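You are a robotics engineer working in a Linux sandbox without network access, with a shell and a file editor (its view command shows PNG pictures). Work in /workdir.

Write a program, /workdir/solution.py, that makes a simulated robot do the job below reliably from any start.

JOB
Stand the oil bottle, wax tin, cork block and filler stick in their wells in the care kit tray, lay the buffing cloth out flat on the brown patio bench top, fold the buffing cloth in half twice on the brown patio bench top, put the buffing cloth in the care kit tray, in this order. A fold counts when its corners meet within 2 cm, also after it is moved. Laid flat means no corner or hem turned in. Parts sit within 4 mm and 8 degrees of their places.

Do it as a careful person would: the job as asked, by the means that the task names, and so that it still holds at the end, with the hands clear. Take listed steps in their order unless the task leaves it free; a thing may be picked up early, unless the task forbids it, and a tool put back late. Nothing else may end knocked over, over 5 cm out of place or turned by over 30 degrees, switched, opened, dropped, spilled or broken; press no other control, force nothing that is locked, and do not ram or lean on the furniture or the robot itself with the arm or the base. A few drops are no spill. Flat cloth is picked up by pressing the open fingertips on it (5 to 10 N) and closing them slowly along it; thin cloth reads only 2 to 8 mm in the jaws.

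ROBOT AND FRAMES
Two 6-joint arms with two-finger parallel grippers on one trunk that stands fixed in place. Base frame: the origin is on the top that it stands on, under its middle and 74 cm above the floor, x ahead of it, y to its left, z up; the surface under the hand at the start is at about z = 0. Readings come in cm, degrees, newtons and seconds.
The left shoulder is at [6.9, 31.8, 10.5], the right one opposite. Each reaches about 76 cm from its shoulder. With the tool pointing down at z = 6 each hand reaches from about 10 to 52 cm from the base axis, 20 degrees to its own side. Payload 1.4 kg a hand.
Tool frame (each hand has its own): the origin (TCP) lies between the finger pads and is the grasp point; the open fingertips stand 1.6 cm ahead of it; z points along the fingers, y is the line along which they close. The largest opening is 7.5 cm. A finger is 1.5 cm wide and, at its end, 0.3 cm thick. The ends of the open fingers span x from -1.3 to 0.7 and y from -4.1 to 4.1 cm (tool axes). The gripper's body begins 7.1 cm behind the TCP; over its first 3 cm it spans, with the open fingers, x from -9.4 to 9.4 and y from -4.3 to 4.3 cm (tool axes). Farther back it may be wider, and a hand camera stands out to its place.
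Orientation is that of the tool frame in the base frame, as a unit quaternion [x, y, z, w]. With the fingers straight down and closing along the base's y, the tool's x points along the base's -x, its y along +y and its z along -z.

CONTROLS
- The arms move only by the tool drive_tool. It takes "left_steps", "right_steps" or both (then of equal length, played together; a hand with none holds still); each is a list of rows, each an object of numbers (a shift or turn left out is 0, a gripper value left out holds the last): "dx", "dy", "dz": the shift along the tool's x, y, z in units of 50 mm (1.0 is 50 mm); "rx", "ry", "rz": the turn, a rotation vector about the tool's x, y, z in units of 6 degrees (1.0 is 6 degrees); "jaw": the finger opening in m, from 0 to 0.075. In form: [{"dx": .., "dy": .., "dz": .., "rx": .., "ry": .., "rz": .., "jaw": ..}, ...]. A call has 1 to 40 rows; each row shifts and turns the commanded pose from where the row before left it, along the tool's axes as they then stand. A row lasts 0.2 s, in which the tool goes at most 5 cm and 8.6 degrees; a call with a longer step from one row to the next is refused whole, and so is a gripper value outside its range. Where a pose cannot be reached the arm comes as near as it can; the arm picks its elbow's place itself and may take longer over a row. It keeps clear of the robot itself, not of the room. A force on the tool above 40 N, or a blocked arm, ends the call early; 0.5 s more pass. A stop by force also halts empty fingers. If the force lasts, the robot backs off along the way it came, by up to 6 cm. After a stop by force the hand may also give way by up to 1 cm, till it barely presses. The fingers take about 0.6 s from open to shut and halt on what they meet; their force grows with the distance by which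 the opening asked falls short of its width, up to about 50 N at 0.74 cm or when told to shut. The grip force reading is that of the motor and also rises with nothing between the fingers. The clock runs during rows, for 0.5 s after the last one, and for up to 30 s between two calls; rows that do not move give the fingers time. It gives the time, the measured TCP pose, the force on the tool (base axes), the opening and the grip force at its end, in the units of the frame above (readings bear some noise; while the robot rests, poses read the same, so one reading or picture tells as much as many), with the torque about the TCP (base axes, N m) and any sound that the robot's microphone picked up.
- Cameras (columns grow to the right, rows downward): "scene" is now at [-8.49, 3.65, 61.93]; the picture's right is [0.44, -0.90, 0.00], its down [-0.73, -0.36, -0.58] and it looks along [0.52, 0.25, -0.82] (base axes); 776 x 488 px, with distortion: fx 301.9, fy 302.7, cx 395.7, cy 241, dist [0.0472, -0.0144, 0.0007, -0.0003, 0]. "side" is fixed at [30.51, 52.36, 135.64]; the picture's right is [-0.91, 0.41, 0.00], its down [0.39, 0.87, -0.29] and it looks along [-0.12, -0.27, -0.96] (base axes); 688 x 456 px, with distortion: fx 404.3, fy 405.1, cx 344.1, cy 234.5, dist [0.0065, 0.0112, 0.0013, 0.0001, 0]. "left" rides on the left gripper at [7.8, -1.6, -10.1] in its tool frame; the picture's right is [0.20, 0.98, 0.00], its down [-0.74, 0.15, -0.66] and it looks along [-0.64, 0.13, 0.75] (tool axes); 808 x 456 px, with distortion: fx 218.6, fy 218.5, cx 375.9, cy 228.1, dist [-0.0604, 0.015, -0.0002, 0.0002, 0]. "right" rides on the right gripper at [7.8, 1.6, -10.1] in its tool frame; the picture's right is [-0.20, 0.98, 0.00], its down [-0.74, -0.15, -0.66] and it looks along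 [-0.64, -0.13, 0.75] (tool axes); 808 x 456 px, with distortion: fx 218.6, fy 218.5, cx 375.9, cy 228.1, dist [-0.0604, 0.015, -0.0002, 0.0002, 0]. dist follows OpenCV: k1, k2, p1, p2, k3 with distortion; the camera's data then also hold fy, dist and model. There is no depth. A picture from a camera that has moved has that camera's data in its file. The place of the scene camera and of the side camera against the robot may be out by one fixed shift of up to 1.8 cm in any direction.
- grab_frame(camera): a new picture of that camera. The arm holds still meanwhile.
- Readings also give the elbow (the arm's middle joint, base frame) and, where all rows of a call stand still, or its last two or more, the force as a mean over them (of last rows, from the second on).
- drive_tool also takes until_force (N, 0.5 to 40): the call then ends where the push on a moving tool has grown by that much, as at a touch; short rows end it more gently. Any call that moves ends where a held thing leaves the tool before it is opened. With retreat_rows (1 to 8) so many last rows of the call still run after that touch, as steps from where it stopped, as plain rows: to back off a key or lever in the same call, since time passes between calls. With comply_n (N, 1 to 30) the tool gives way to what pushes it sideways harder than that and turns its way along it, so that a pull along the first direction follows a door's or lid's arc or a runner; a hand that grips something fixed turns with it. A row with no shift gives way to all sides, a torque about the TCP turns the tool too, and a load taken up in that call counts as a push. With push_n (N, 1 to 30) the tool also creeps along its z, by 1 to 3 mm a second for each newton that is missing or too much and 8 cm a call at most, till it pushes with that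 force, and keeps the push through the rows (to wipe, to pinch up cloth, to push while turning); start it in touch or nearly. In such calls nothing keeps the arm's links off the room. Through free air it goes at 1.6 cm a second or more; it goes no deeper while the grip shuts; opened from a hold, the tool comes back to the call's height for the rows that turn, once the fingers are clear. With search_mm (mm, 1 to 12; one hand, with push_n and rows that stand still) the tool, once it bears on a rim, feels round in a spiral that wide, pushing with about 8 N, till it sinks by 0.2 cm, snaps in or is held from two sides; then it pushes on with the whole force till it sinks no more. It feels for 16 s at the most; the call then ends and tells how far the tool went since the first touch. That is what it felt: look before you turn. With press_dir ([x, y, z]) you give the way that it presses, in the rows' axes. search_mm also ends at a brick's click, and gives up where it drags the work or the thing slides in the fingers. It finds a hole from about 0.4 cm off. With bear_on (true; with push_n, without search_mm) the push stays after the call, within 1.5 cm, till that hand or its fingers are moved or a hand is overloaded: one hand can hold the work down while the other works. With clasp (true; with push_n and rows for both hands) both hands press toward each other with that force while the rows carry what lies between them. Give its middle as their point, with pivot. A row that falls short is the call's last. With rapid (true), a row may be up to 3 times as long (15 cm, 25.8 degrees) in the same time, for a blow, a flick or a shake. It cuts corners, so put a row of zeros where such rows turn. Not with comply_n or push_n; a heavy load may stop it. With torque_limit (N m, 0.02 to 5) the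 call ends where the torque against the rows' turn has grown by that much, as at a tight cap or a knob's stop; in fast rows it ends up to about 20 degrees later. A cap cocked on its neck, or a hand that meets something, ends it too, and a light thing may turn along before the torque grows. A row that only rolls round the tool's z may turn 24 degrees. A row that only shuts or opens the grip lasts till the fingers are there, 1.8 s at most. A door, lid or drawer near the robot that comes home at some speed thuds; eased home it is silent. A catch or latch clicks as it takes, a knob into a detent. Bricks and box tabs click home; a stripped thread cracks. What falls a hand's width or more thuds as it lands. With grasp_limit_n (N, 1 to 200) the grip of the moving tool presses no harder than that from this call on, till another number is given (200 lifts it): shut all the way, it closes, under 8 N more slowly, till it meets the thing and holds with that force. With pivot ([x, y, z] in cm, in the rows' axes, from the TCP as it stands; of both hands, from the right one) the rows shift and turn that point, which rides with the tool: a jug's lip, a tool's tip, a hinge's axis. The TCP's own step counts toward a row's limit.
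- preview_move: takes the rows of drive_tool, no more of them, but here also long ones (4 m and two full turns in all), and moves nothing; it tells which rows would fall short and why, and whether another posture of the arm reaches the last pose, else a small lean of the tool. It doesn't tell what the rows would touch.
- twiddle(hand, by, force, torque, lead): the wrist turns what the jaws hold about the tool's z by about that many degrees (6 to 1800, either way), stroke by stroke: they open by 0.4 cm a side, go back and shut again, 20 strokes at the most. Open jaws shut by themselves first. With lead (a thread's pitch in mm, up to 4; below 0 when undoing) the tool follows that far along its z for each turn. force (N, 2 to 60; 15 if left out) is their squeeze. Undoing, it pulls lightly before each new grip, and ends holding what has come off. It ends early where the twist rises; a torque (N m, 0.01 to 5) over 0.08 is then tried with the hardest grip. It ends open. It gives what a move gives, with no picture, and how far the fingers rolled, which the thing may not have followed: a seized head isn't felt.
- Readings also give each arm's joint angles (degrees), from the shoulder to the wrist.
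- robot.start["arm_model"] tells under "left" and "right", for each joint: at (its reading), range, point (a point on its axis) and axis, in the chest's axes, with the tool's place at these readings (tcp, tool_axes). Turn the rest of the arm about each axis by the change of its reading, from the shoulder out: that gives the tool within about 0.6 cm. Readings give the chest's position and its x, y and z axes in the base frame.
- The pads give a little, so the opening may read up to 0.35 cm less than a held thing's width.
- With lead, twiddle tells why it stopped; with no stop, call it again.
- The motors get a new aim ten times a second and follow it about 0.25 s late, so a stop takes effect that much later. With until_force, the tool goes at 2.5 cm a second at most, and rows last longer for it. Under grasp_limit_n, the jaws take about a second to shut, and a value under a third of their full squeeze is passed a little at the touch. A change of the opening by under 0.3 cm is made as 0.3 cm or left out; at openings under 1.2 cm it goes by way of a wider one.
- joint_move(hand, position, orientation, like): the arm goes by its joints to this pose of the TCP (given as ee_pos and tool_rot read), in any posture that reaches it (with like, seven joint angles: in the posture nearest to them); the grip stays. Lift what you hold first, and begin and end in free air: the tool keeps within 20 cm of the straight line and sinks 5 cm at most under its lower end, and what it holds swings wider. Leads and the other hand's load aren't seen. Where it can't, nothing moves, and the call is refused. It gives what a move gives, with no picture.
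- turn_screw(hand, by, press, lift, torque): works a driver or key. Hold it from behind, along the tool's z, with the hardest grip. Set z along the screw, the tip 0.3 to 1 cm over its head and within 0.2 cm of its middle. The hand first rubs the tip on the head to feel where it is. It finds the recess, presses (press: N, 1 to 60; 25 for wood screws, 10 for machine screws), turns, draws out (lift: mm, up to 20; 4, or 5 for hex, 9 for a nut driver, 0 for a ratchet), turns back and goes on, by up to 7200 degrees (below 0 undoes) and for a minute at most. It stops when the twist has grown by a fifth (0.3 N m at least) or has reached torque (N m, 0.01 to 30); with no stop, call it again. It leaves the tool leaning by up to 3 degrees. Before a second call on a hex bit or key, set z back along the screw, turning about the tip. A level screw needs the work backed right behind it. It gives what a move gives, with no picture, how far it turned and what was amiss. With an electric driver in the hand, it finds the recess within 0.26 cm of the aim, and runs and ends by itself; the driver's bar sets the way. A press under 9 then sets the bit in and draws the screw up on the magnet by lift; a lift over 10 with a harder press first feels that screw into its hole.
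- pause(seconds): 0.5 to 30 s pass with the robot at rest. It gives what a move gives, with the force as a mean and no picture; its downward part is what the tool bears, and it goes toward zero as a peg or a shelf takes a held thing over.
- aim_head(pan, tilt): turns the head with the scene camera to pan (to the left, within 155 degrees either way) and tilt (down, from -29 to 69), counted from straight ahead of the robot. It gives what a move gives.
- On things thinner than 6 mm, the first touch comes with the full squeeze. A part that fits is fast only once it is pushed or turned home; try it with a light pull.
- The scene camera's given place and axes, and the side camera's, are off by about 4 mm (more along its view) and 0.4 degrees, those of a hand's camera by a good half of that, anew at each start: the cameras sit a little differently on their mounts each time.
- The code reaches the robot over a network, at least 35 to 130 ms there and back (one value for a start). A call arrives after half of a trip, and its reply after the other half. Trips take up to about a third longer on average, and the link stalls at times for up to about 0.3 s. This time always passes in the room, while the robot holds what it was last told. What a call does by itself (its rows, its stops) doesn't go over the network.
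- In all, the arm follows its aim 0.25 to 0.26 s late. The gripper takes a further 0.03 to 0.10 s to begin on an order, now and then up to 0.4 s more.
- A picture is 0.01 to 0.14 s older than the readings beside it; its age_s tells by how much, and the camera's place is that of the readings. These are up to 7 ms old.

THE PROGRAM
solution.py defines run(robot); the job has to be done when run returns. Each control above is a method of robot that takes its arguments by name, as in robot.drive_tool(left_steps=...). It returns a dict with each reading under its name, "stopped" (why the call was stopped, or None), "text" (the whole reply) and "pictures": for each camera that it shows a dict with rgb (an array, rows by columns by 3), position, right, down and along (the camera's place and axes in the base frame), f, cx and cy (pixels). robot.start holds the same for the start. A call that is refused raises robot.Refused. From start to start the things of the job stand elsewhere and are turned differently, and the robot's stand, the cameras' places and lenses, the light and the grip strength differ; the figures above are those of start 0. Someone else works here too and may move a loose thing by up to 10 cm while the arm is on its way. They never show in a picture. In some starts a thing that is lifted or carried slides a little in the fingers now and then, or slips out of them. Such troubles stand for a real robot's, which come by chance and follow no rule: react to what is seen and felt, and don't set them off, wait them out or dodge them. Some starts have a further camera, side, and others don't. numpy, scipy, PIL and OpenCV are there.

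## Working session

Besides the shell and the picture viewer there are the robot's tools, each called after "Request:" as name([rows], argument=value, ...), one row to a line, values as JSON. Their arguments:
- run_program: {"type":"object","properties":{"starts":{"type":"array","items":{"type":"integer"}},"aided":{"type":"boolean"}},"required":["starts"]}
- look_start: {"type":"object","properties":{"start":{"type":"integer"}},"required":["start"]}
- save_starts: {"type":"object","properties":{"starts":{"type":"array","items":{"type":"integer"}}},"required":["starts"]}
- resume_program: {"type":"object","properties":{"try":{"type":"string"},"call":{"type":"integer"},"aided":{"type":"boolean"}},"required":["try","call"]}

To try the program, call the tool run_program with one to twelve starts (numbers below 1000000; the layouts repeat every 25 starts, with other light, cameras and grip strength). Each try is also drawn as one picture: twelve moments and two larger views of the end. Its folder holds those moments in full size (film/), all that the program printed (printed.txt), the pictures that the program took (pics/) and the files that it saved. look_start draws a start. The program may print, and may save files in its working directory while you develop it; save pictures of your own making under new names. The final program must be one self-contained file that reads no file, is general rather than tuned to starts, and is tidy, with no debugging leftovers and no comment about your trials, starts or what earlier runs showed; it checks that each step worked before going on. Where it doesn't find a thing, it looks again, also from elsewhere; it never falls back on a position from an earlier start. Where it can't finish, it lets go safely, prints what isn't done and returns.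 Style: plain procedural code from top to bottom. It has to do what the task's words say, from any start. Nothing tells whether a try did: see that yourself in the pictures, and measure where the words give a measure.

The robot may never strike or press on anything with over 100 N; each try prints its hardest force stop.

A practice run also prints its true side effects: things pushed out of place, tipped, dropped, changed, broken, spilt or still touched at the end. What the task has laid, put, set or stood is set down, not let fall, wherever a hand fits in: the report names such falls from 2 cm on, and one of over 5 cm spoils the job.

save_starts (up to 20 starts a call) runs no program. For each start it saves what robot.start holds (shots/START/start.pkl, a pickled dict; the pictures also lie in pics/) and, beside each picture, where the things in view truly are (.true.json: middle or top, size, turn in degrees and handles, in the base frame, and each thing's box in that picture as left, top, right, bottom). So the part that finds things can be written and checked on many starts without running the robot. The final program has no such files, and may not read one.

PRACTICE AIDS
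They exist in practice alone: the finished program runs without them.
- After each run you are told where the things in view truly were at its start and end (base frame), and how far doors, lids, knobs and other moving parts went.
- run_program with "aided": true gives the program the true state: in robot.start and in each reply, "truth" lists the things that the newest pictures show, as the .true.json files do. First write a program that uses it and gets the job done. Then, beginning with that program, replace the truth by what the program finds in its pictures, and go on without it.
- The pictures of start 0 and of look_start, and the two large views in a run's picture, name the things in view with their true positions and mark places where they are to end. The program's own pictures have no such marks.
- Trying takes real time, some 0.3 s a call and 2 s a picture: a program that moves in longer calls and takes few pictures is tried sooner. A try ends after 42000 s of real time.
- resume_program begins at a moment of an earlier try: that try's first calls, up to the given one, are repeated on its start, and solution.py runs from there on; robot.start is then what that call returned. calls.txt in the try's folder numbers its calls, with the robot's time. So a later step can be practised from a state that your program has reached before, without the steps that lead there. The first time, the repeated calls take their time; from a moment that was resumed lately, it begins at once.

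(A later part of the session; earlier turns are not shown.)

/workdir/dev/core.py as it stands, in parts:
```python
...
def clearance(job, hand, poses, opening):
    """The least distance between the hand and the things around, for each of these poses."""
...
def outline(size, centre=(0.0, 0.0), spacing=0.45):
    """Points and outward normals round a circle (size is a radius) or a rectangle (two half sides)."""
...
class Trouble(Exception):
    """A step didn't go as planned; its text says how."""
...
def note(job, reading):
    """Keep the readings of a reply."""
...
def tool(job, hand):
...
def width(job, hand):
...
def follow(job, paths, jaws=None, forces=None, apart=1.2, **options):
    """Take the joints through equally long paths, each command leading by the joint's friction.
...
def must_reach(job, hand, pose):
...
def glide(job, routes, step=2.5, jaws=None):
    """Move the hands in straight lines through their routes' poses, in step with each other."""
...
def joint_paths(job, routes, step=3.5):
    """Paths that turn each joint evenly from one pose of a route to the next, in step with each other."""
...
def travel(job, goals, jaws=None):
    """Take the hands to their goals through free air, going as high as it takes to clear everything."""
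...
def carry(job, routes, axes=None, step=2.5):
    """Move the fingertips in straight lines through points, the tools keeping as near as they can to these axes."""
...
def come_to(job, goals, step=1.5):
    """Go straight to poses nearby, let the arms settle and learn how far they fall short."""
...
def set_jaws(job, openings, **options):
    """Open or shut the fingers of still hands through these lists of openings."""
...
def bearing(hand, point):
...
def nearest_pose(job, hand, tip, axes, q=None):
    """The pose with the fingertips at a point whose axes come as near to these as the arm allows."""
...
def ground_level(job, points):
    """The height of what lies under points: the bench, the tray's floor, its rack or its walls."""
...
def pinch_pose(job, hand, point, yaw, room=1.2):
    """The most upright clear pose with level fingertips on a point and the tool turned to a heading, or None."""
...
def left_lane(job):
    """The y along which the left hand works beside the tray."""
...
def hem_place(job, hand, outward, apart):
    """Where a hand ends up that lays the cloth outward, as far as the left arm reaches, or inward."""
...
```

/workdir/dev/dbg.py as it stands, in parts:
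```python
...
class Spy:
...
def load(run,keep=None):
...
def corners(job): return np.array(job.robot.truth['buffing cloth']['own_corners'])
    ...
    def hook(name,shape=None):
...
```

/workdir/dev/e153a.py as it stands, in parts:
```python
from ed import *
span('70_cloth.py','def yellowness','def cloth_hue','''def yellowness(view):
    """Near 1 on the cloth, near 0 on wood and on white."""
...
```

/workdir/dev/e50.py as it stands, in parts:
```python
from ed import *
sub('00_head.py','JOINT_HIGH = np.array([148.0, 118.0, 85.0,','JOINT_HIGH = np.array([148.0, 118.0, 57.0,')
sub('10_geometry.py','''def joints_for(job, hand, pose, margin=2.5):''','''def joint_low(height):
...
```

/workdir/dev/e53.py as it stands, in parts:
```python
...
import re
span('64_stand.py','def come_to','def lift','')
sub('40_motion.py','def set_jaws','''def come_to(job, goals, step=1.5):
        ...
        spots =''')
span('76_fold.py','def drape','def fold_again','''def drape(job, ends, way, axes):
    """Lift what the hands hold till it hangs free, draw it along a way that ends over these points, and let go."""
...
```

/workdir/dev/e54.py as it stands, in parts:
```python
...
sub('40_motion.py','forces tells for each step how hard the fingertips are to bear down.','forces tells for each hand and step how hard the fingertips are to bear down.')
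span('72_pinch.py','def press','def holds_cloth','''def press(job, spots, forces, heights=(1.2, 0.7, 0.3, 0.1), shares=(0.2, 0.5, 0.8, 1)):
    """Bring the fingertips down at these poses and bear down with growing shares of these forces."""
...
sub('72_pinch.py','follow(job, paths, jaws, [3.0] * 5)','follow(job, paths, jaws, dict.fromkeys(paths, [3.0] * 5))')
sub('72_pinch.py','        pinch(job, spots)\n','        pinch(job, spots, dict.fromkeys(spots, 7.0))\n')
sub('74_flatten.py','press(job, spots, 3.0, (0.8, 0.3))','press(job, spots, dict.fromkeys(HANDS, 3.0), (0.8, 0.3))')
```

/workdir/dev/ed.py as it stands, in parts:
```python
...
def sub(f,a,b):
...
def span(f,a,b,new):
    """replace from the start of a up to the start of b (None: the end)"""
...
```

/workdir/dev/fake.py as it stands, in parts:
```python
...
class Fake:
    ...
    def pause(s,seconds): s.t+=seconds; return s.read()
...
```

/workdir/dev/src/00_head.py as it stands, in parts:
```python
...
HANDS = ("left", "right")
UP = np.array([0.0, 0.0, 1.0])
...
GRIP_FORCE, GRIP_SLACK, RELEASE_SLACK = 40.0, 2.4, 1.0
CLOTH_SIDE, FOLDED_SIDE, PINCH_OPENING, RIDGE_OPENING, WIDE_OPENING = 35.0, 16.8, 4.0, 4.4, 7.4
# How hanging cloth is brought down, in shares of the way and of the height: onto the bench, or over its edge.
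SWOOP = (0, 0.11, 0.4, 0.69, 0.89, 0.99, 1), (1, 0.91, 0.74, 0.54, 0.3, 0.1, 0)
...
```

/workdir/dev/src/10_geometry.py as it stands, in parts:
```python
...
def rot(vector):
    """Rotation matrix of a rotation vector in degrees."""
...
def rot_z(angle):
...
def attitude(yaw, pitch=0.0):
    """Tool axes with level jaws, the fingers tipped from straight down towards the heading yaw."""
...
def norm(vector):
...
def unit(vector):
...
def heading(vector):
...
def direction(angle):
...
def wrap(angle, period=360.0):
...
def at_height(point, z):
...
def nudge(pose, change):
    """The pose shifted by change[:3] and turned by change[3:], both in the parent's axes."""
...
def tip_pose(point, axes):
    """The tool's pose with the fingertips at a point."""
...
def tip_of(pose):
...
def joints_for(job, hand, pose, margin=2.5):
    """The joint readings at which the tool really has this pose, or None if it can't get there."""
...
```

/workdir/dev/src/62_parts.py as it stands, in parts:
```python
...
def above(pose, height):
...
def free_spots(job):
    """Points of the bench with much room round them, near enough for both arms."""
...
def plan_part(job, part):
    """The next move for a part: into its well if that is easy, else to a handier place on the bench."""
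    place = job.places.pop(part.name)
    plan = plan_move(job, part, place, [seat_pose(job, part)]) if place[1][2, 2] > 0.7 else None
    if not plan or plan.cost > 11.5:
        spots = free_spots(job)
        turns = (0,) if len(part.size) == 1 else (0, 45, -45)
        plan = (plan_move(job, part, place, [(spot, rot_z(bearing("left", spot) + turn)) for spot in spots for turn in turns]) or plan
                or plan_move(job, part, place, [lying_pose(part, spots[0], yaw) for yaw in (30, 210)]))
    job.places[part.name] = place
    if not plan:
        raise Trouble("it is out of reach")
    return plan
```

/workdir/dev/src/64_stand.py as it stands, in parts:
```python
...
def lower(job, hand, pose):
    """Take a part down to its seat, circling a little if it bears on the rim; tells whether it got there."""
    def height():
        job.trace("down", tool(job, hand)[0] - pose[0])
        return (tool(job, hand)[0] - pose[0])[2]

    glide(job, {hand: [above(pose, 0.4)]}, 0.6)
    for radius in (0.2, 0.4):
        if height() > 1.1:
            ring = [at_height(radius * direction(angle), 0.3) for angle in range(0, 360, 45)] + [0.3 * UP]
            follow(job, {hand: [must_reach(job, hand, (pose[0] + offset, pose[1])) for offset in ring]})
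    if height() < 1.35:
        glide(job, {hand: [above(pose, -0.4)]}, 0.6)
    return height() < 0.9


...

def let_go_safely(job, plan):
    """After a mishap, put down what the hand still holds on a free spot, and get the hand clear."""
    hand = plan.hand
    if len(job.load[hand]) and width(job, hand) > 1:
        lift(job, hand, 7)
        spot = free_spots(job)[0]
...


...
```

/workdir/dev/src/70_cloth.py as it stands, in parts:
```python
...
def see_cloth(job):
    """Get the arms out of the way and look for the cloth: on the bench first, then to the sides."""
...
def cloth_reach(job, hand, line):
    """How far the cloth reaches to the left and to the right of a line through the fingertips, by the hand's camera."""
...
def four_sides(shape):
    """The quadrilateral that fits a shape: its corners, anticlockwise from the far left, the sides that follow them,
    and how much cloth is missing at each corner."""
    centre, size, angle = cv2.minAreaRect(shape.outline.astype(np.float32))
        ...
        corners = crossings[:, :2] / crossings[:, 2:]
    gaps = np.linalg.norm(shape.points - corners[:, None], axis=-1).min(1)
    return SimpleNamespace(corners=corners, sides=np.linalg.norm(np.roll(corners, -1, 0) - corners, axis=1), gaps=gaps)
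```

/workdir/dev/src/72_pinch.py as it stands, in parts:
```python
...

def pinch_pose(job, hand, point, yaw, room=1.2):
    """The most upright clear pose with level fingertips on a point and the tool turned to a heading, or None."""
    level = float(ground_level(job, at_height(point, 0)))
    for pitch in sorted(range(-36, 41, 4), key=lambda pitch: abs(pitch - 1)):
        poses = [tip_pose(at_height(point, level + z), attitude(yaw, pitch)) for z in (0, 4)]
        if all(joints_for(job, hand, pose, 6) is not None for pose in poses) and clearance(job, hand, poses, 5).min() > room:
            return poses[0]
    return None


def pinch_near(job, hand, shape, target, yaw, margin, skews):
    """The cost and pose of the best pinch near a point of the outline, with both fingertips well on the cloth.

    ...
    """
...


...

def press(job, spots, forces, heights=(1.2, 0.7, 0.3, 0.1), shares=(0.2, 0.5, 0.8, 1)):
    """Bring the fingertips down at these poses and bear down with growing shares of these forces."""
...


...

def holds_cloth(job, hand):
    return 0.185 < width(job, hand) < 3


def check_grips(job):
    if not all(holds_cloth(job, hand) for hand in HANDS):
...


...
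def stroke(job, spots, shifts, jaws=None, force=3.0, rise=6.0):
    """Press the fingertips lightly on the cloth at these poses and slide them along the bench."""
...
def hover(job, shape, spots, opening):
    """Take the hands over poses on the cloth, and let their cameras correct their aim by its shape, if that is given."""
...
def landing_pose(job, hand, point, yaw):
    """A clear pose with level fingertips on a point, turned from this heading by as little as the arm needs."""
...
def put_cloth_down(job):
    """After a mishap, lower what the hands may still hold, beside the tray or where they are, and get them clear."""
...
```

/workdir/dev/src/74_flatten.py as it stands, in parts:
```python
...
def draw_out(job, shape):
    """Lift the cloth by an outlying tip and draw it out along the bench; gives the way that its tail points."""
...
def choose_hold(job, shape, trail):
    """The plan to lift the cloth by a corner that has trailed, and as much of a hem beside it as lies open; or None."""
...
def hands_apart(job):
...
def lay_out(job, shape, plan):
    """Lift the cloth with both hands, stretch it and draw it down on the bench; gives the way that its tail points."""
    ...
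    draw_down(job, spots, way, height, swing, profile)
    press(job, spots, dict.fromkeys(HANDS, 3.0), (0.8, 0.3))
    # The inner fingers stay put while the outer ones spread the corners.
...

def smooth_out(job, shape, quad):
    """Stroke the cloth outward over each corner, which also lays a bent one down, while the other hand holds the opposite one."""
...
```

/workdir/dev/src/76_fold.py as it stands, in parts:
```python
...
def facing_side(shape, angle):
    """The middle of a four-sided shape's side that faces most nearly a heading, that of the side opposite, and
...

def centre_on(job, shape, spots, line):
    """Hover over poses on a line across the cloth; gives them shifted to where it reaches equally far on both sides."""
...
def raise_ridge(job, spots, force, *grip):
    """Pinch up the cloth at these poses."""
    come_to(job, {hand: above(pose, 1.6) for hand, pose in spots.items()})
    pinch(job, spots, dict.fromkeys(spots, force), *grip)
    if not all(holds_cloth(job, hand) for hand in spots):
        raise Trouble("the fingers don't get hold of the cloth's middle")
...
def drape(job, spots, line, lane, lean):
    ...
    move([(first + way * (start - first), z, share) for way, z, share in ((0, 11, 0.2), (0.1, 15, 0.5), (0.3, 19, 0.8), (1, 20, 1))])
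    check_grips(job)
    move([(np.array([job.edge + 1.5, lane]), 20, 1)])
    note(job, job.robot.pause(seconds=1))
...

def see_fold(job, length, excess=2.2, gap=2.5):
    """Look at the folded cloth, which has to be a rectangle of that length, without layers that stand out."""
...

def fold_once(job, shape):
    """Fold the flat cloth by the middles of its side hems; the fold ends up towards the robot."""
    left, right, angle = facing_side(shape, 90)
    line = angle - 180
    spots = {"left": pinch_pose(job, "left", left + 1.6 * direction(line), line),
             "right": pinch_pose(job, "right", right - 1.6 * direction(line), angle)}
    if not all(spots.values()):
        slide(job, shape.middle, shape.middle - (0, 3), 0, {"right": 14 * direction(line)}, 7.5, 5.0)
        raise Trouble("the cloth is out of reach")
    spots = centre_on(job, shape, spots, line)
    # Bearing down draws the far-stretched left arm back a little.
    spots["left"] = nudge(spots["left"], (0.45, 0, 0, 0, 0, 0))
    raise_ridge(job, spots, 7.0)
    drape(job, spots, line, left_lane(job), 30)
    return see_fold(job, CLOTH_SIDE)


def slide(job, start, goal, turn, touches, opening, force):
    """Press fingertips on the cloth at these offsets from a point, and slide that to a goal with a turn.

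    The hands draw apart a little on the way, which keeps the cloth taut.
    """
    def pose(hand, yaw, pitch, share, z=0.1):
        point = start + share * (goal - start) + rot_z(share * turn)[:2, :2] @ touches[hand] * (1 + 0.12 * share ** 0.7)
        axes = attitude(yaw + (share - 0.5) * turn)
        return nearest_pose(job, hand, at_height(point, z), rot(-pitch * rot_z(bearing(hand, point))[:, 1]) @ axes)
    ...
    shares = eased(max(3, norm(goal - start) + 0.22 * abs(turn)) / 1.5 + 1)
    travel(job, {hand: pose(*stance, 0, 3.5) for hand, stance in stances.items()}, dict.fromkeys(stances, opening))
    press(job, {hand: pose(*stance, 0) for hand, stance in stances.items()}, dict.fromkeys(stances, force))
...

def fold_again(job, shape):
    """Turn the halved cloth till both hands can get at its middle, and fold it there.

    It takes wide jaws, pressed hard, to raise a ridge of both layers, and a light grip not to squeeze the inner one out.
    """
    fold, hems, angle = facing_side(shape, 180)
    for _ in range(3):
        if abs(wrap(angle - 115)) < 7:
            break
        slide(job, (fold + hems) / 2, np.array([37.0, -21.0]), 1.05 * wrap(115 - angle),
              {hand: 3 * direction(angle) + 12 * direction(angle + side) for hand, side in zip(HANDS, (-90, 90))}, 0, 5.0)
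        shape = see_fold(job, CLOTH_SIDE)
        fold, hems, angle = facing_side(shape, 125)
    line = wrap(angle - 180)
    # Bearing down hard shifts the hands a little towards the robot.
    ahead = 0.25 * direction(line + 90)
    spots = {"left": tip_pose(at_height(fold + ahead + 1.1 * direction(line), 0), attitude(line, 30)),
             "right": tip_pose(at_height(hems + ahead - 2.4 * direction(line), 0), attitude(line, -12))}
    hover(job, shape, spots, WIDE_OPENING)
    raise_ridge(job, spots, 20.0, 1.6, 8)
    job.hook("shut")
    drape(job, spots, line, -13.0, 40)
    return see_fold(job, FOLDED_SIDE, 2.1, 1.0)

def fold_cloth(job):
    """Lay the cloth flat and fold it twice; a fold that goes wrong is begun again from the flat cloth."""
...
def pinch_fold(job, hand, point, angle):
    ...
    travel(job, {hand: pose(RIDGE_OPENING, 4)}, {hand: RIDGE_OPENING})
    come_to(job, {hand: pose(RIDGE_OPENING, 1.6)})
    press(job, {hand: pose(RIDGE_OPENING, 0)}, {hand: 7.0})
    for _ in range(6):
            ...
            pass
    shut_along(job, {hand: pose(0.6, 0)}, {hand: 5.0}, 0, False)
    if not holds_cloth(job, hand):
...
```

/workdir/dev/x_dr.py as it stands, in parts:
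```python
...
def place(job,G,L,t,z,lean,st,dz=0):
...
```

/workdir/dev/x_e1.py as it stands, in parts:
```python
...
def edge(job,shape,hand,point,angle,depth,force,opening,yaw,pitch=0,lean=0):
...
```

```bash
cd /workdir/dev && ls ../runs/145_start156/*.pkl | head -3; cat > t108.py <<'EOF'
from fake import *
import glob
for run in ('145_start156','145_start150','145_start152','145_start154'):
    f=sorted(glob.glob(f'/workdir/runs/{run}/job_*.pkl'))[0]
    job=pickle.load(open(f,'rb')); job.trace=print; job.hook=lambda *a:None; Fake(job)
    print(run,job.tray[0],'edge',job.edge,'lane',left_lane(job),hem_place(job,'left',True,0))
    print('      '+' '.join(f'{x:4d}' for x in range(30,46,2)))
    for y in range(-2,-20,-2):
        row=[]
        for x in range(30,46,2):
            p=pinch_pose(job,'left',np.array([x,y]),-90)
            row.append('   .' if p is None else f'{math.degrees(math.acos(-p[1][2,2]))*np.sign(-p[1][1,2]):4.0f}')
        print(f'{y:5d} '+' '.join(row))
EOF
timeout 500 python3 t108.py; grep -e '^@' -e TROUB -e '   C' ../runs/145_start156/log.txt | sed -n 7,24p | cut -c1-220
```

```text
../runs/145_start156/job_180.pkl
../runs/145_start156/job_197.pkl
../runs/145_start156/job_198.pkl
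145_start156 [27.56 11.6   0.  ] edge 57.0 lane -7.3027966819099195 [48.44 -7.3 ]
        30   32   34   36   38   40   42   44
   -2    .    .    .    .    .    .    .    .
   -4    0    0    0    0    .    .    .    .
   -6    0    0    0    4    .    .    .    .
   -8    0    4    4    8    .    .    .    .
  -10    4    8    8   12    .    .    .    .
  -12    8   12   12   16    .    .    .    .
  -14   12   16   16   20    .    .    .    .
  -16   16   20   20   24   28   28   32    .
  -18   20   24   24   28   32   32   36    .
145_start150 [32.49 17.13  0.  ] edge 62.0 lane -3.0 [51.86 -3.  ]
        30   32   34   36   38   40   42   44
   -2    0    0    0    4    4    8    .    .
   -4    0    0    4    8    8   12    .    .
   -6    4    4    8    8   12   16    .    .
   -8    4    8    8   12   16   20    .    .
  -10    8   12   12   16   20   24   28    .
  -12   12   12   16   20   24   28   32   36
  -14   16   16   20   24   28   32   36   40
  -16   20   20   24   28   32   36   36   40
  -18   24   24   28   32   36   36   40    .
145_start152 [33.17 16.76  0.  ] edge 62.75 lane -3.0 [51.86 -3.  ]
        30   32   34   36   38   40   42   44
   -2    0    0    0    0    4    8    .    .
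   -4    0    0    0    4    8    8    .    .
   -6    0    4    4    8    8   12   16    .
   -8    4    4    8    8   12   16   20    .
  -10    8    8   12   12   16   20   24   28
  -12    8   12   16   16   20   24   28   32
  -14   12   16   20   20   24   28   32   36
  -16   16   20   24   24   28   32   36   40
  -18   20   24   28   28   32   36   40    .
145_start154 [32.63 17.19  0.  ] edge 62.0 lane -3.0 [51.86 -3.  ]
        30   32   34   36   38   40   42   44
   -2    0    0    0    0    0    4    .    .
   -4    0    0    0    4    4    8    .    .
   -6    0    0    4    4    8   12    .    .
   -8    4    4    8    8   12   16   20    .
  -10    4    8    8   12   16   20   24   28
  -12    8   12   12   16   20   24   28   32
  -14   12   16   20   20   24   28   32   36
  -16   16   20   24   24   28   32   36   40
  -18   20   24   28   28   32   36   40    .
   C [[21.9, -26.4, 0.1], [39.1, -13.6, 0.7], [45.2, -14.3, 0.1], [25.6, -21.5, 1.0]]
@3 flat call 242 t 418 open 0.36 cover 0.33
   C [[48.9, -52.4, 0.2], [32.5, -30.7, 0.3], [49.6, -7.2, 0.1], [34.7, -29.6, 0.1]]
@4 flat call 264 t 465 open 0.98 cover 1.00 sides [34.7 35.3 34.3 34.4] gaps [0.6 0.5 0.3 0.6]
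   C [[54.4, -38.4, 0.4], [19.2, -36.9, 0.1], [20.4, -2.0, 0.1], [55.4, -3.9, 0.1]]
TROUBLE the cloth is out of reach
@5 flat call 270 t 477 open 0.99 cover 1.00 sides [34.7 35.3 34.3 34.6] gaps [0.6 0.6 0.3 0.6]
   C [[54.4, -38.5, 0.4], [19.2, -36.9, 0.1], [20.4, -2.1, 0.1], [55.4, -3.9, 0.1]]
TROUBLE the cloth is out of reach
@6 flat call 276 t 490 open 0.98 cover 0.98 sides [34.1 35.  34.3 34.8] gaps [0.7 0.6 0.4 0.6]
   C [[54.3, -39.8, 0.4], [19.0, -37.5, 0.1], [20.6, -3.2, 0.1], [55.2, -5.1, 0.1]]
TROUBLE the cloth is out of reach
@7 flat call 282 t 503 open 0.98 cover 0.99 sides [34.2 35.2 34.2 34.8] gaps [0.6 0.4 0.5 0.6]
   C [[53.9, -43.7, 0.3], [18.5, -41.7, 0.1], [20.1, -7.2, 0.1], [54.7, -9.0, 0.1]]
TROUBLE the cloth is out of reach
@8 flat call 288 t 515 open 0.98 cover 0.98 sides [34.2 35.2 34.1 34.8] gaps [0.7 0.4 1.4 0.5]
   C [[53.5, -47.7, 0.3], [18.1, -45.9, 0.1], [19.5, -11.3, 0.1], [54.2, -13.0, 0.1]]
TROUBLE stopped in row 4 (left hand): the force on the tool passed its limit at 44 N (the readings are from after the stop); the commanded pose is now the measured one
```

```bash
cd /workdir/dev && cat > e153b.py <<'EOF'
from ed import *
# ---- pinching
span('72_pinch.py','def pinch_pose','def pinch_near','''def pinch_pose(job, hand, point, yaw, room=1.2):
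    """The most upright clear pose, short of a straight arm, with level fingertips on a point and the tool turned to a heading."""
    level, options = float(ground_level(job, at_height(point, 0))), []
    for pitch in range(-36, 41, 4):
        poses = [tip_pose(at_height(point, level + z), attitude(yaw, pitch)) for z in (0, 4)]
        joints = [joints_for(job, hand, pose, 6) for pose in poses]
        if all(q is not None for q in joints):
            options.append((abs(pitch - 1) + 0.7 * max(0, -joints[0][2] - 42), poses))
    return next((poses[0] for _, poses in sorted(options, key=lambda option: option[0]) if clearance(job, hand, poses, 5).min() > room), None)


''')
span('72_pinch.py','def press(','def holds_cloth','''def bear_down(job, spots, forces, heights=(), shares=(0.6, 1)):
    """Bring the fingertips down at these poses through these heights and press with growing shares of these forces."""
    follow(job, {hand: [must_reach(job, hand, above(pose, z)) for z in (*heights, *[0.1] * len(shares))] for hand, pose in spots.items()},
           forces={hand: np.r_[np.zeros(len(heights)), shares] * forces[hand] for hand in spots})


def press(job, spots, forces):
    """Settle just over these poses, then put the fingertips down and press with these forces."""
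    come_to(job, {hand: above(pose, 1.6) for hand, pose in spots.items()})
    bear_down(job, spots, forces, (1.2, 0.7, 0.3, 0.1), (0.2, 0.5, 0.8, 1))


def shut_along(job, spots, force, opening, pressed=True):
    """Close the pressed fingertips slowly to an opening; should a call be stopped, press again and go on."""
    for _ in range(8):
        try:
            if not pressed:
                bear_down(job, spots, dict.fromkeys(spots, force))
            steps = 1 + int(max(width(job, hand) - opening for hand in spots) / 0.45)
            return set_jaws(job, {hand: np.linspace(width(job, hand), opening, steps + 1)[1:] if opening else [0] * 3
                                  for hand in spots}, grasp_limit_n=200)
        except Trouble:
            pressed = False


def pinch(job, spots, force=7.0, gathered=1.3):
    """Press the open fingertips on the cloth at these poses and close them along it, easing off for the last squeeze."""
    press(job, spots, dict.fromkeys(spots, force))
    shut_along(job, spots, force, gathered)
    shut_along(job, spots, 4.0, 0, False)


''')
span('72_pinch.py','def check_grips','def let_go','')
sub('72_pinch.py','''        come_to(job, {hand: above(pose, 1.6) for hand, pose in spots.items()})
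        pinch(job, spots, dict.fromkeys(spots, 7.0))
''','''        pinch(job, spots)
''')
# ---- seeing
sub('70_cloth.py','''    gaps = np.linalg.norm(shape.points - corners[:, None], axis=-1).min(1)
    return SimpleNamespace(corners=corners, sides=np.linalg.norm(np.roll(corners, -1, 0) - corners, axis=1), gaps=gaps)
''','''    tips = np.array([shape.outline[np.argsort(shape.outline @ unit(shape.middle - corner))[:3]].mean(0) for corner in corners])
    return SimpleNamespace(corners=corners, sides=np.linalg.norm(np.roll(corners, -1, 0) - corners, axis=1),
                           gaps=np.linalg.norm(shape.points - corners[:, None], axis=-1).min(1),
                           shear=(norm(tips[0] - tips[2]) - norm(tips[1] - tips[3])) / math.sqrt(2))
''')
sub('70_cloth.py','''    and how much cloth is missing at each corner."""''','''    how much cloth is missing at each corner, and how far the far side is shifted to the left against the near one."""''')
# ---- flattening
sub('74_flatten.py','    check_grips(job)\n','')
sub('74_flatten.py',"    press(job, spots, dict.fromkeys(HANDS, 3.0), (0.8, 0.3))","    bear_down(job, spots, dict.fromkeys(HANDS, 3.0), (0.8, 0.3), (0.2, 0.5, 0.8, 1))")
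span('74_flatten.py','def smooth_out',None,'''def draw_diagonal(job, shape, quad, first):
    """Hold the cloth at both ends of a diagonal and draw these apart: right over a corner that is bent, else till it is square."""
    ends = dict(zip(HANDS, (first, first + 2)))
    ways = {hand: unit(quad.corners[end] - shape.middle) for hand, end in ends.items()}
    spots = {hand: landing_pose(job, hand, quad.corners[end] - 5.5 * ways[hand], bearing(hand, quad.corners[end])) for hand, end in ends.items()}
    bent = [hand for hand, end in ends.items() if quad.gaps[end] > BENT_GAP]
    hover(job, shape if first else None, spots, 1.3)
    for hand in bent:
        press(job, spots, {**dict.fromkeys(HANDS, 7.0), hand: 2.0})
        stroke(job, {hand: spots[hand]}, {hand: 5.8 * ways[hand]}, force=2.0, rise=2.5)
        glide(job, {hand: [above(pose, 2.5)] for hand, pose in spots.items()})
    if not bent:
        wanted = hands_apart(job) + 0.7 * abs(quad.shear - WANTED_SHEAR) + 0.3
        press(job, spots, dict.fromkeys(HANDS, 2.5))
        for extra in np.arange(0.5, 3.6, 0.3):
            job.trace("  pull", round(extra, 1), round(hands_apart(job) - wanted, 2))
            if hands_apart(job) > wanted:
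                break
            follow(job, {hand: [must_reach(job, hand, nearest_pose(job, hand, tip_of(pose) + at_height(extra * ways[hand], 0.1), pose[1], job.q[hand]))]
                         for hand, pose in spots.items()}, forces=dict.fromkeys(HANDS, [2.5]))
        carry(job, {hand: [tip_of(tool(job, hand)) + 5 * UP] for hand in HANDS}, step=2)


def turn_round(job, shape, turn):
    """Turn the cloth where it lies by about a right angle, so that other corners come to the bench's edge."""
    touch = 9 * direction(90 - turn / 2)
    slide(job, shape.middle, np.array([37.0, -22.0]), turn, {"left": touch, "right": -touch}, 0, 5.0)


def spread_square(shape):
    """The quadrilateral of a cloth that is spread out and lies square to the robot, else None."""
    quad = four_sides(shape) if shape.cover > 0.93 else None
    fits = quad and 32 < quad.sides.min() and quad.sides.max() < 38 and abs(wrap(heading(quad.corners[0] - quad.corners[1]))) < 15
    return quad if fits else None


def lay_flat(job):
    """Lift and lay the cloth, each time by corners that trailed the time before, till it is seen to lie flat and square.

    A corner that is tucked under is made to trail over the bench's edge, which hooks it out.
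    """
    trail, smoothed, best, stalls = np.zeros(2), 0, 0.0, 0
    for _ in range(40):
        try:
            shape = see_cloth(job)
            job.hook("flat", shape)
            best, stalls = (shape.cover, 0) if shape.cover > best + 0.03 else (best, stalls + 1)
            quad = spread_square(shape)
            if quad:
                gap, worst, askew = quad.gaps.max(), quad.gaps.argmax(), quad.shear - WANTED_SHEAR
                if gap < BENT_GAP and shape.cover > 0.99 and quad.sides.min() > 34 and abs(askew) < 0.45 + 0.15 * smoothed:
                    return shape
                if smoothed < (2 if gap > BENT_GAP else 5) and gap < TUCKED_GAP:
                    smoothed += 1
                    draw_diagonal(job, shape, quad, worst % 2 if gap > BENT_GAP else int(askew > 0))
                    continue
                if gap > BENT_GAP:
                    trail = np.array([-1.0, 0.0])
                    if worst in (1, 2):
                        job.trace("turn tuck")
                        turn_round(job, shape, -85 if worst == 1 else 85)
                        shape = see_cloth(job)
                        job.hook("turned", shape)
            elif stalls >= 3 and 0.42 < shape.cover and best < 0.93:
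                trail, best = np.zeros(2), 0.0
                job.trace("turn round")
                turn_round(job, shape, -80)
                continue
            smoothed, plan = 0, choose_hold(job, shape, trail) if shape.middle[1] < 25 else None
            if plan:
                job.trace("lay", np.array(plan.ends).round().tolist(), round(plan.yaw), plan.outward)
            trail = lay_out(job, shape, plan) if plan else draw_out(job, shape)
            job.failed_spots = []
        except Trouble as trouble:
            job.trace("TROUBLE", trouble)
            put_cloth_down(job)
    raise Trouble("the cloth doesn't come to lie flat")
''')
sub('00_head.py','''CLOTH_SIDE, FOLDED_SIDE, PINCH_OPENING, RIDGE_OPENING, WIDE_OPENING = 35.0, 16.8, 4.0, 4.4, 7.4
''','''CLOTH_SIDE, FOLDED_SIDE, PINCH_OPENING, RIDGE_OPENING, WIDE_OPENING = 35.0, 17.5, 4.0, 4.4, 7.4
# How much is missing at a corner that is bent up, or tucked under; the shear that the second fold takes out again.
BENT_GAP, TUCKED_GAP, WANTED_SHEAR = 1.3, 2.9, 0.25
''')
# ---- folding
span('76_fold.py','def centre_on','def see_fold','''def centre_on(job, shape, spots, line, opening):
    """Hover over poses on a line across the cloth; gives them shifted to where it reaches equally far on both sides."""
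    hover(job, shape, spots, opening)
    centred = {}
    for hand, (position, axes) in spots.items():
        left, right = cloth_reach(job, hand, line)
        across = at_height(direction(line + 90), 0)
        shift = (tip_of(tool(job, hand)) - tip_of(spots[hand])) @ across + (left - right) / 2
        job.trace("  centre", hand, round(left, 1), round(right, 1), round(shift, 1))
        centred[hand] = position + across * shift * (abs(shift) < 1.2 and abs(left + right - CLOTH_SIDE) < 2), axes
    job.hook("centred")
    return centred


def take_loops(job, spots):
    """Gather both layers of the halved cloth into a loop in each hand.

    That takes wide jaws, pressed hard. At the open side it takes two goes, with the left hand holding up the ridge between them.
    """
    left, right = ({hand: spots[hand]} for hand in HANDS)
    press(job, spots, dict.fromkeys(HANDS, 20.0))
    shut_along(job, spots, 20.0, 3.0)
    follow(job, {hand: [must_reach(job, hand, above(pose, z)) for z in (0.1, 0.3, 0.5, 0.6, 0.6)] for hand, pose in spots.items()})
    shut_along(job, {"left": above(left["left"], 0.5)}, 0.0, 0)
    follow(job, {"right": [must_reach(job, "right", above(right["right"], z)) for z in (0.1, 0.4, 1.0, 1.4)]})
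    set_jaws(job, {"right": [WIDE_OPENING]})
    carry(job, {"left": [at_height(tip_of(left["left"]), LOOP_DEPTH)]}, step=1)
    pinch(job, right, 20.0, 1.6)


def check_halves(job, line):
    """The cloth has to slope down from the fingers equally far on both sides of a line."""
    note(job, job.robot.pause(seconds=0.5))
    reach = np.array([cloth_reach(job, hand, line) for hand in HANDS])
    job.trace("  tent", reach.round(1).tolist())
    job.hook("tent")
    if np.abs(reach[:, 0] - reach[:, 1]).max() > 1.9:
        raise Trouble("the cloth isn't held by its middle")


def drape(job, spots, line, lane, leans, sag=0.0):
    """Lift the cloth by the line between two pinches till its halves hang together beyond the bench's edge, and draw it in.

    The tools lean to the right, by the second of the leans at the edge; the right hand keeps lower by sag.
    """
    first, apart = tip_of(spots["left"])[:2], norm((tip_of(spots["left"]) - tip_of(spots["right"]))[:2])
    start, edge, (lean, steep) = np.array([46.0, lane]), job.edge, leans

    def move(stops):
        routes = {hand: [] for hand in HANDS}
        for (point, z, share, tilt), hand in itertools.product(stops, HANDS):
            angle = line + share * (-89 - line)
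            leaning = rot(at_height(tilt * direction(angle), 0))
            tip = at_height(point, z) + (hand == "right") * (at_height((apart + 0.3 + 0.7 * share) * direction(angle), 0) - sag * leaning[:, 2])
            routes[hand].append(nearest_pose(job, hand, tip, leaning @ rot_z(angle - line) @ spots[hand][1], job.q[hand]))
        follow(job, joint_paths(job, routes, 2), apart=-1.5)

    if not all(holds_cloth(job, hand) for hand in HANDS):
        raise Trouble("the fingers don't get hold of the cloth's middle")
    move([(first, 7 + sag / 2, 0, 0)])
    check_halves(job, line)
    move([(first + way * (start - first), z, share, share * lean) for way, z, share in ((0, 11, 0.2), (0.1, 15, 0.5), (0.3, 19, 0.8), (1, 20, 1))])
    move([((edge + 1.5, lane), 20, 1, steep)])
    note(job, job.robot.pause(seconds=1))
    job.hook("hang")
    move([((x, lane), z, 1, tilt) for x, z, tilt in ((edge + 1.5, 11, steep), (edge - 4, 10, steep), (edge - 21, 9, lean), (29, 4.5 + sag / 2, lean))])
    set_jaws(job, dict.fromkeys(HANDS, [PINCH_OPENING]))
    carry(job, {hand: [tip_of(tool(job, hand)) + (0, side, 5), tip_of(tool(job, hand)) + (3, 4 * side, 9)]
                for hand, side in zip(HANDS, (1, -1))}, step=2)


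''')
span('76_fold.py','def fold_once','def slide','''def fold_once(job, shape):
    """Fold the flat cloth by the middles of its side hems; the fold ends up towards the robot."""
    for _ in range(4):
        left, right, angle = facing_side(shape, 90)
        line = angle - 180
        spots = {"left": pinch_pose(job, "left", left + 1.6 * direction(line), line),
                 "right": pinch_pose(job, "right", right - 1.6 * direction(line), angle)}
        if all(spots.values()):
            break
        way = np.array([job.edge - 24, left_lane(job) - 15]) - shape.middle
        slide(job, shape.middle, shape.middle + way + unit(way), -wrap(angle, 90),
              {hand: 9 * unit(way) + side * 9 * direction(angle) for hand, side in zip(HANDS, (1, -1))}, 0, 4.0)
        shape = see_cloth(job)
        job.hook("moved", shape)
    else:
        raise Trouble("the cloth is out of reach")
    spots = centre_on(job, shape, spots, line, RIDGE_OPENING)
    # Bearing down draws the far-stretched left arm back a little.
    spots["left"] = nudge(spots["left"], (0.45, 0, 0, 0, 0, 0))
    pinch(job, spots)
    drape(job, spots, line, left_lane(job), (30, 30))
    return see_fold(job, CLOTH_SIDE + 0.7)


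''')
span('76_fold.py','def fold_again','def fold_cloth','''def fold_again(job, shape):
    """Turn the halved cloth till both hands can get at its middle, and fold it there."""
    fold, hems, angle = facing_side(shape, 180)
    for _ in range(3):
        if abs(wrap(angle - 115)) < 7:
            break
        slide(job, (fold + hems) / 2, np.array([37.0, -21.0]), 1.05 * wrap(115 - angle),
              {hand: 3 * direction(angle) + 12 * direction(angle + side) for hand, side in zip(HANDS, (-90, 90))}, 0, 5.0)
        shape = see_fold(job, CLOTH_SIDE + 0.7)
        fold, hems, angle = facing_side(shape, 125)
    line = wrap(angle - 180)
    spots = {"left": tip_pose(at_height(fold + 1.4 * direction(line), 0), attitude(line, 30)),
             "right": tip_pose(at_height(hems - 2.0 * direction(line), 0.4), attitude(line, -39))}
    # Bearing down hard shifts the hands a little towards the robot.
    spots = {hand: nudge(pose, (*0.25 * direction(line + 90), 0, 0, 0, 0)) for hand, pose in centre_on(job, shape, spots, line, WIDE_OPENING).items()}
    take_loops(job, spots)
    job.hook("shut")
    drape(job, spots, line, -13.0, (40, 60), LOOP_DEPTH)
    return see_fold(job, FOLDED_SIDE, 5.1, 3.0)


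''')
sub('00_head.py','BENT_GAP, TUCKED_GAP, WANTED_SHEAR = 1.3, 2.9, 0.25\n','BENT_GAP, TUCKED_GAP, WANTED_SHEAR = 1.3, 2.9, 0.25\nLOOP_DEPTH = 2.2\n')
sub('76_fold.py','''    come_to(job, {hand: pose(RIDGE_OPENING, 1.6)})
''','')
sub('76_fold.py','shut_along(job, {hand: pose(0.6, 0)}, {hand: 5.0}, 0, False)','shut_along(job, {hand: pose(0.6, 0)}, 5.0, 0, False)')
sub('76_fold.py','''    travel(job, {hand: pose(*stance, 0, 3.5) for''','''    travel(job, {hand: pose(*stance, 0, 3.5) for''')
# ---- parts
sub('62_parts.py','''    if not plan or plan.cost > 11.5:
        spots = free_spots(job)
''','''    spots = free_spots(job)
    if not plan or plan.cost > 11.5 and np.linalg.norm(spots - place[0], axis=1).min() > 4:
''')
sub('64_stand.py','for radius in (0.2, 0.4):','for radius in (0.2, 0.4, 0.65, 0.9):')
EOF
python3 e153b.py && python3 build.py && python3 -c "import core" && grep -n "check_grips\|raise_ridge\|smooth_out" src/*.py dbg.py fake.py; sed -n 1,60p src/10_geometry.py; cat t69.py | head -30
```

```text
# --------------------------------------------------------------------------- geometry


def rot(vector):
    """Rotation matrix of a rotation vector in degrees."""
    return cv2.Rodrigues(np.radians(np.asarray(vector, float)))[0]


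def rotvec(matrix):
    """Rotation vector, in degrees, of a rotation matrix."""
    return np.degrees(cv2.Rodrigues(np.ascontiguousarray(matrix, float))[0].ravel())


def rot_x(angle):
    c, s = math.cos(math.radians(angle)), math.sin(math.radians(angle))
    return np.array([[1, 0, 0], [0, c, -s], [0, s, c]])


def rot_y(angle):
    c, s = math.cos(math.radians(angle)), math.sin(math.radians(angle))
    return np.array([[c, 0, s], [0, 1, 0], [-s, 0, c]])


def rot_z(angle):
    c, s = math.cos(math.radians(angle)), math.sin(math.radians(angle))
    return np.array([[c, -s, 0], [s, c, 0], [0, 0, 1]])


def attitude(yaw, pitch=0.0):
    """Tool axes with level jaws, the fingers tipped from straight down towards the heading yaw."""
    return rot_z(yaw) @ rot_y(-pitch) @ DOWN


def norm(vector):
    return float(np.linalg.norm(vector))


def unit(vector):
    return np.asarray(vector, float) / max(norm(vector), 1e-9)


def heading(vector):
    return math.degrees(math.atan2(vector[1], vector[0]))


def direction(angle):
    return np.array([math.cos(math.radians(angle)), math.sin(math.radians(angle))])


def wrap(angle, period=360.0):
    return (angle + period / 2) % period - period / 2


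def at_height(point, z):
    return np.array([point[0], point[1], z], float)


def compose(a, b):
    """Poses are pairs of position and axes; this is pose b, given in frame a, in a's parent frame."""
    return a[0] + a[1] @ b[0], a[1] @ b[1]
from fake import *
import traceback
def rect(c,a,l,b): return [np.array(c)+sx*b/2*direction(a)+sy*l/2*direction(a+90) for sx,sy in ((1,1),(-1,1),(-1,-1),(1,-1))]
for tray in ((27.5,12),(32.5,12),(32.5,22)):
    job=fake_job(); job.aim={h:np.zeros(3) for h in HANDS}; job.edge=tray[0]+28.5; job.robot.Refused=KeyError; job.tray=(np.array([*tray,0.]),np.eye(3)); true_parts(job); job.trace=lambda *a:None; dbg.log=lambda *a:None
    lane=left_lane(job); print('TRAY',tray,lane); f=job.robot
    S=[shape_of(rect((34,lane-15.5),0,35,17.5)),shape_of(rect((37,-21),-65,35,17.5)),shape_of(rect((33,-19),0,17.5,17.5)),shape_of(rect((tray[0]-4,tray[1]-25.8),5,17.5,17.5)),shape_of(rect((tray[0]-4,tray[1]),0,17.5,17.5))]
    def see(job): park(job); return S.pop(0)
    core.see_cloth=see; core.hem_balance=lambda *a:0; core.width=lambda job,h:max(.4,job.reading[h+'_width']); core.look_towards=lambda *a:SimpleNamespace(rgb=np.zeros((9,9,3),np.uint8)); core.follow_tray=lambda *a:0; core.cloth_shape=lambda *a:S.pop(0)
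    def rep(n):
        R=np.concatenate(f.rows); print(' ',n,'calls',len(f.rows),'t',round(f.t),'gap',R[:,6].min().round(1),'clear',R[:,7:9].min(0).round(1),'tilt',R[:,9:].max(0).round(),R[R[:,7].argmin(),:3],R[R[:,8].argmin(),3:6]); f.rows.clear()
    try:
        flat=shape_of(rect((38.5,lane-15.5),3,35,35)); park(job); smooth_out(job,flat,four_sides(flat)); rep('smooth'); park(job)
        s=core.fold_once(job,flat); rep('fold1'); s=core.fold_again(job,s); rep('fold2'); job.trace=print; core.stow(job,s); rep('stow')
    except Exception: print(traceback.format_exc()[-700:])
```

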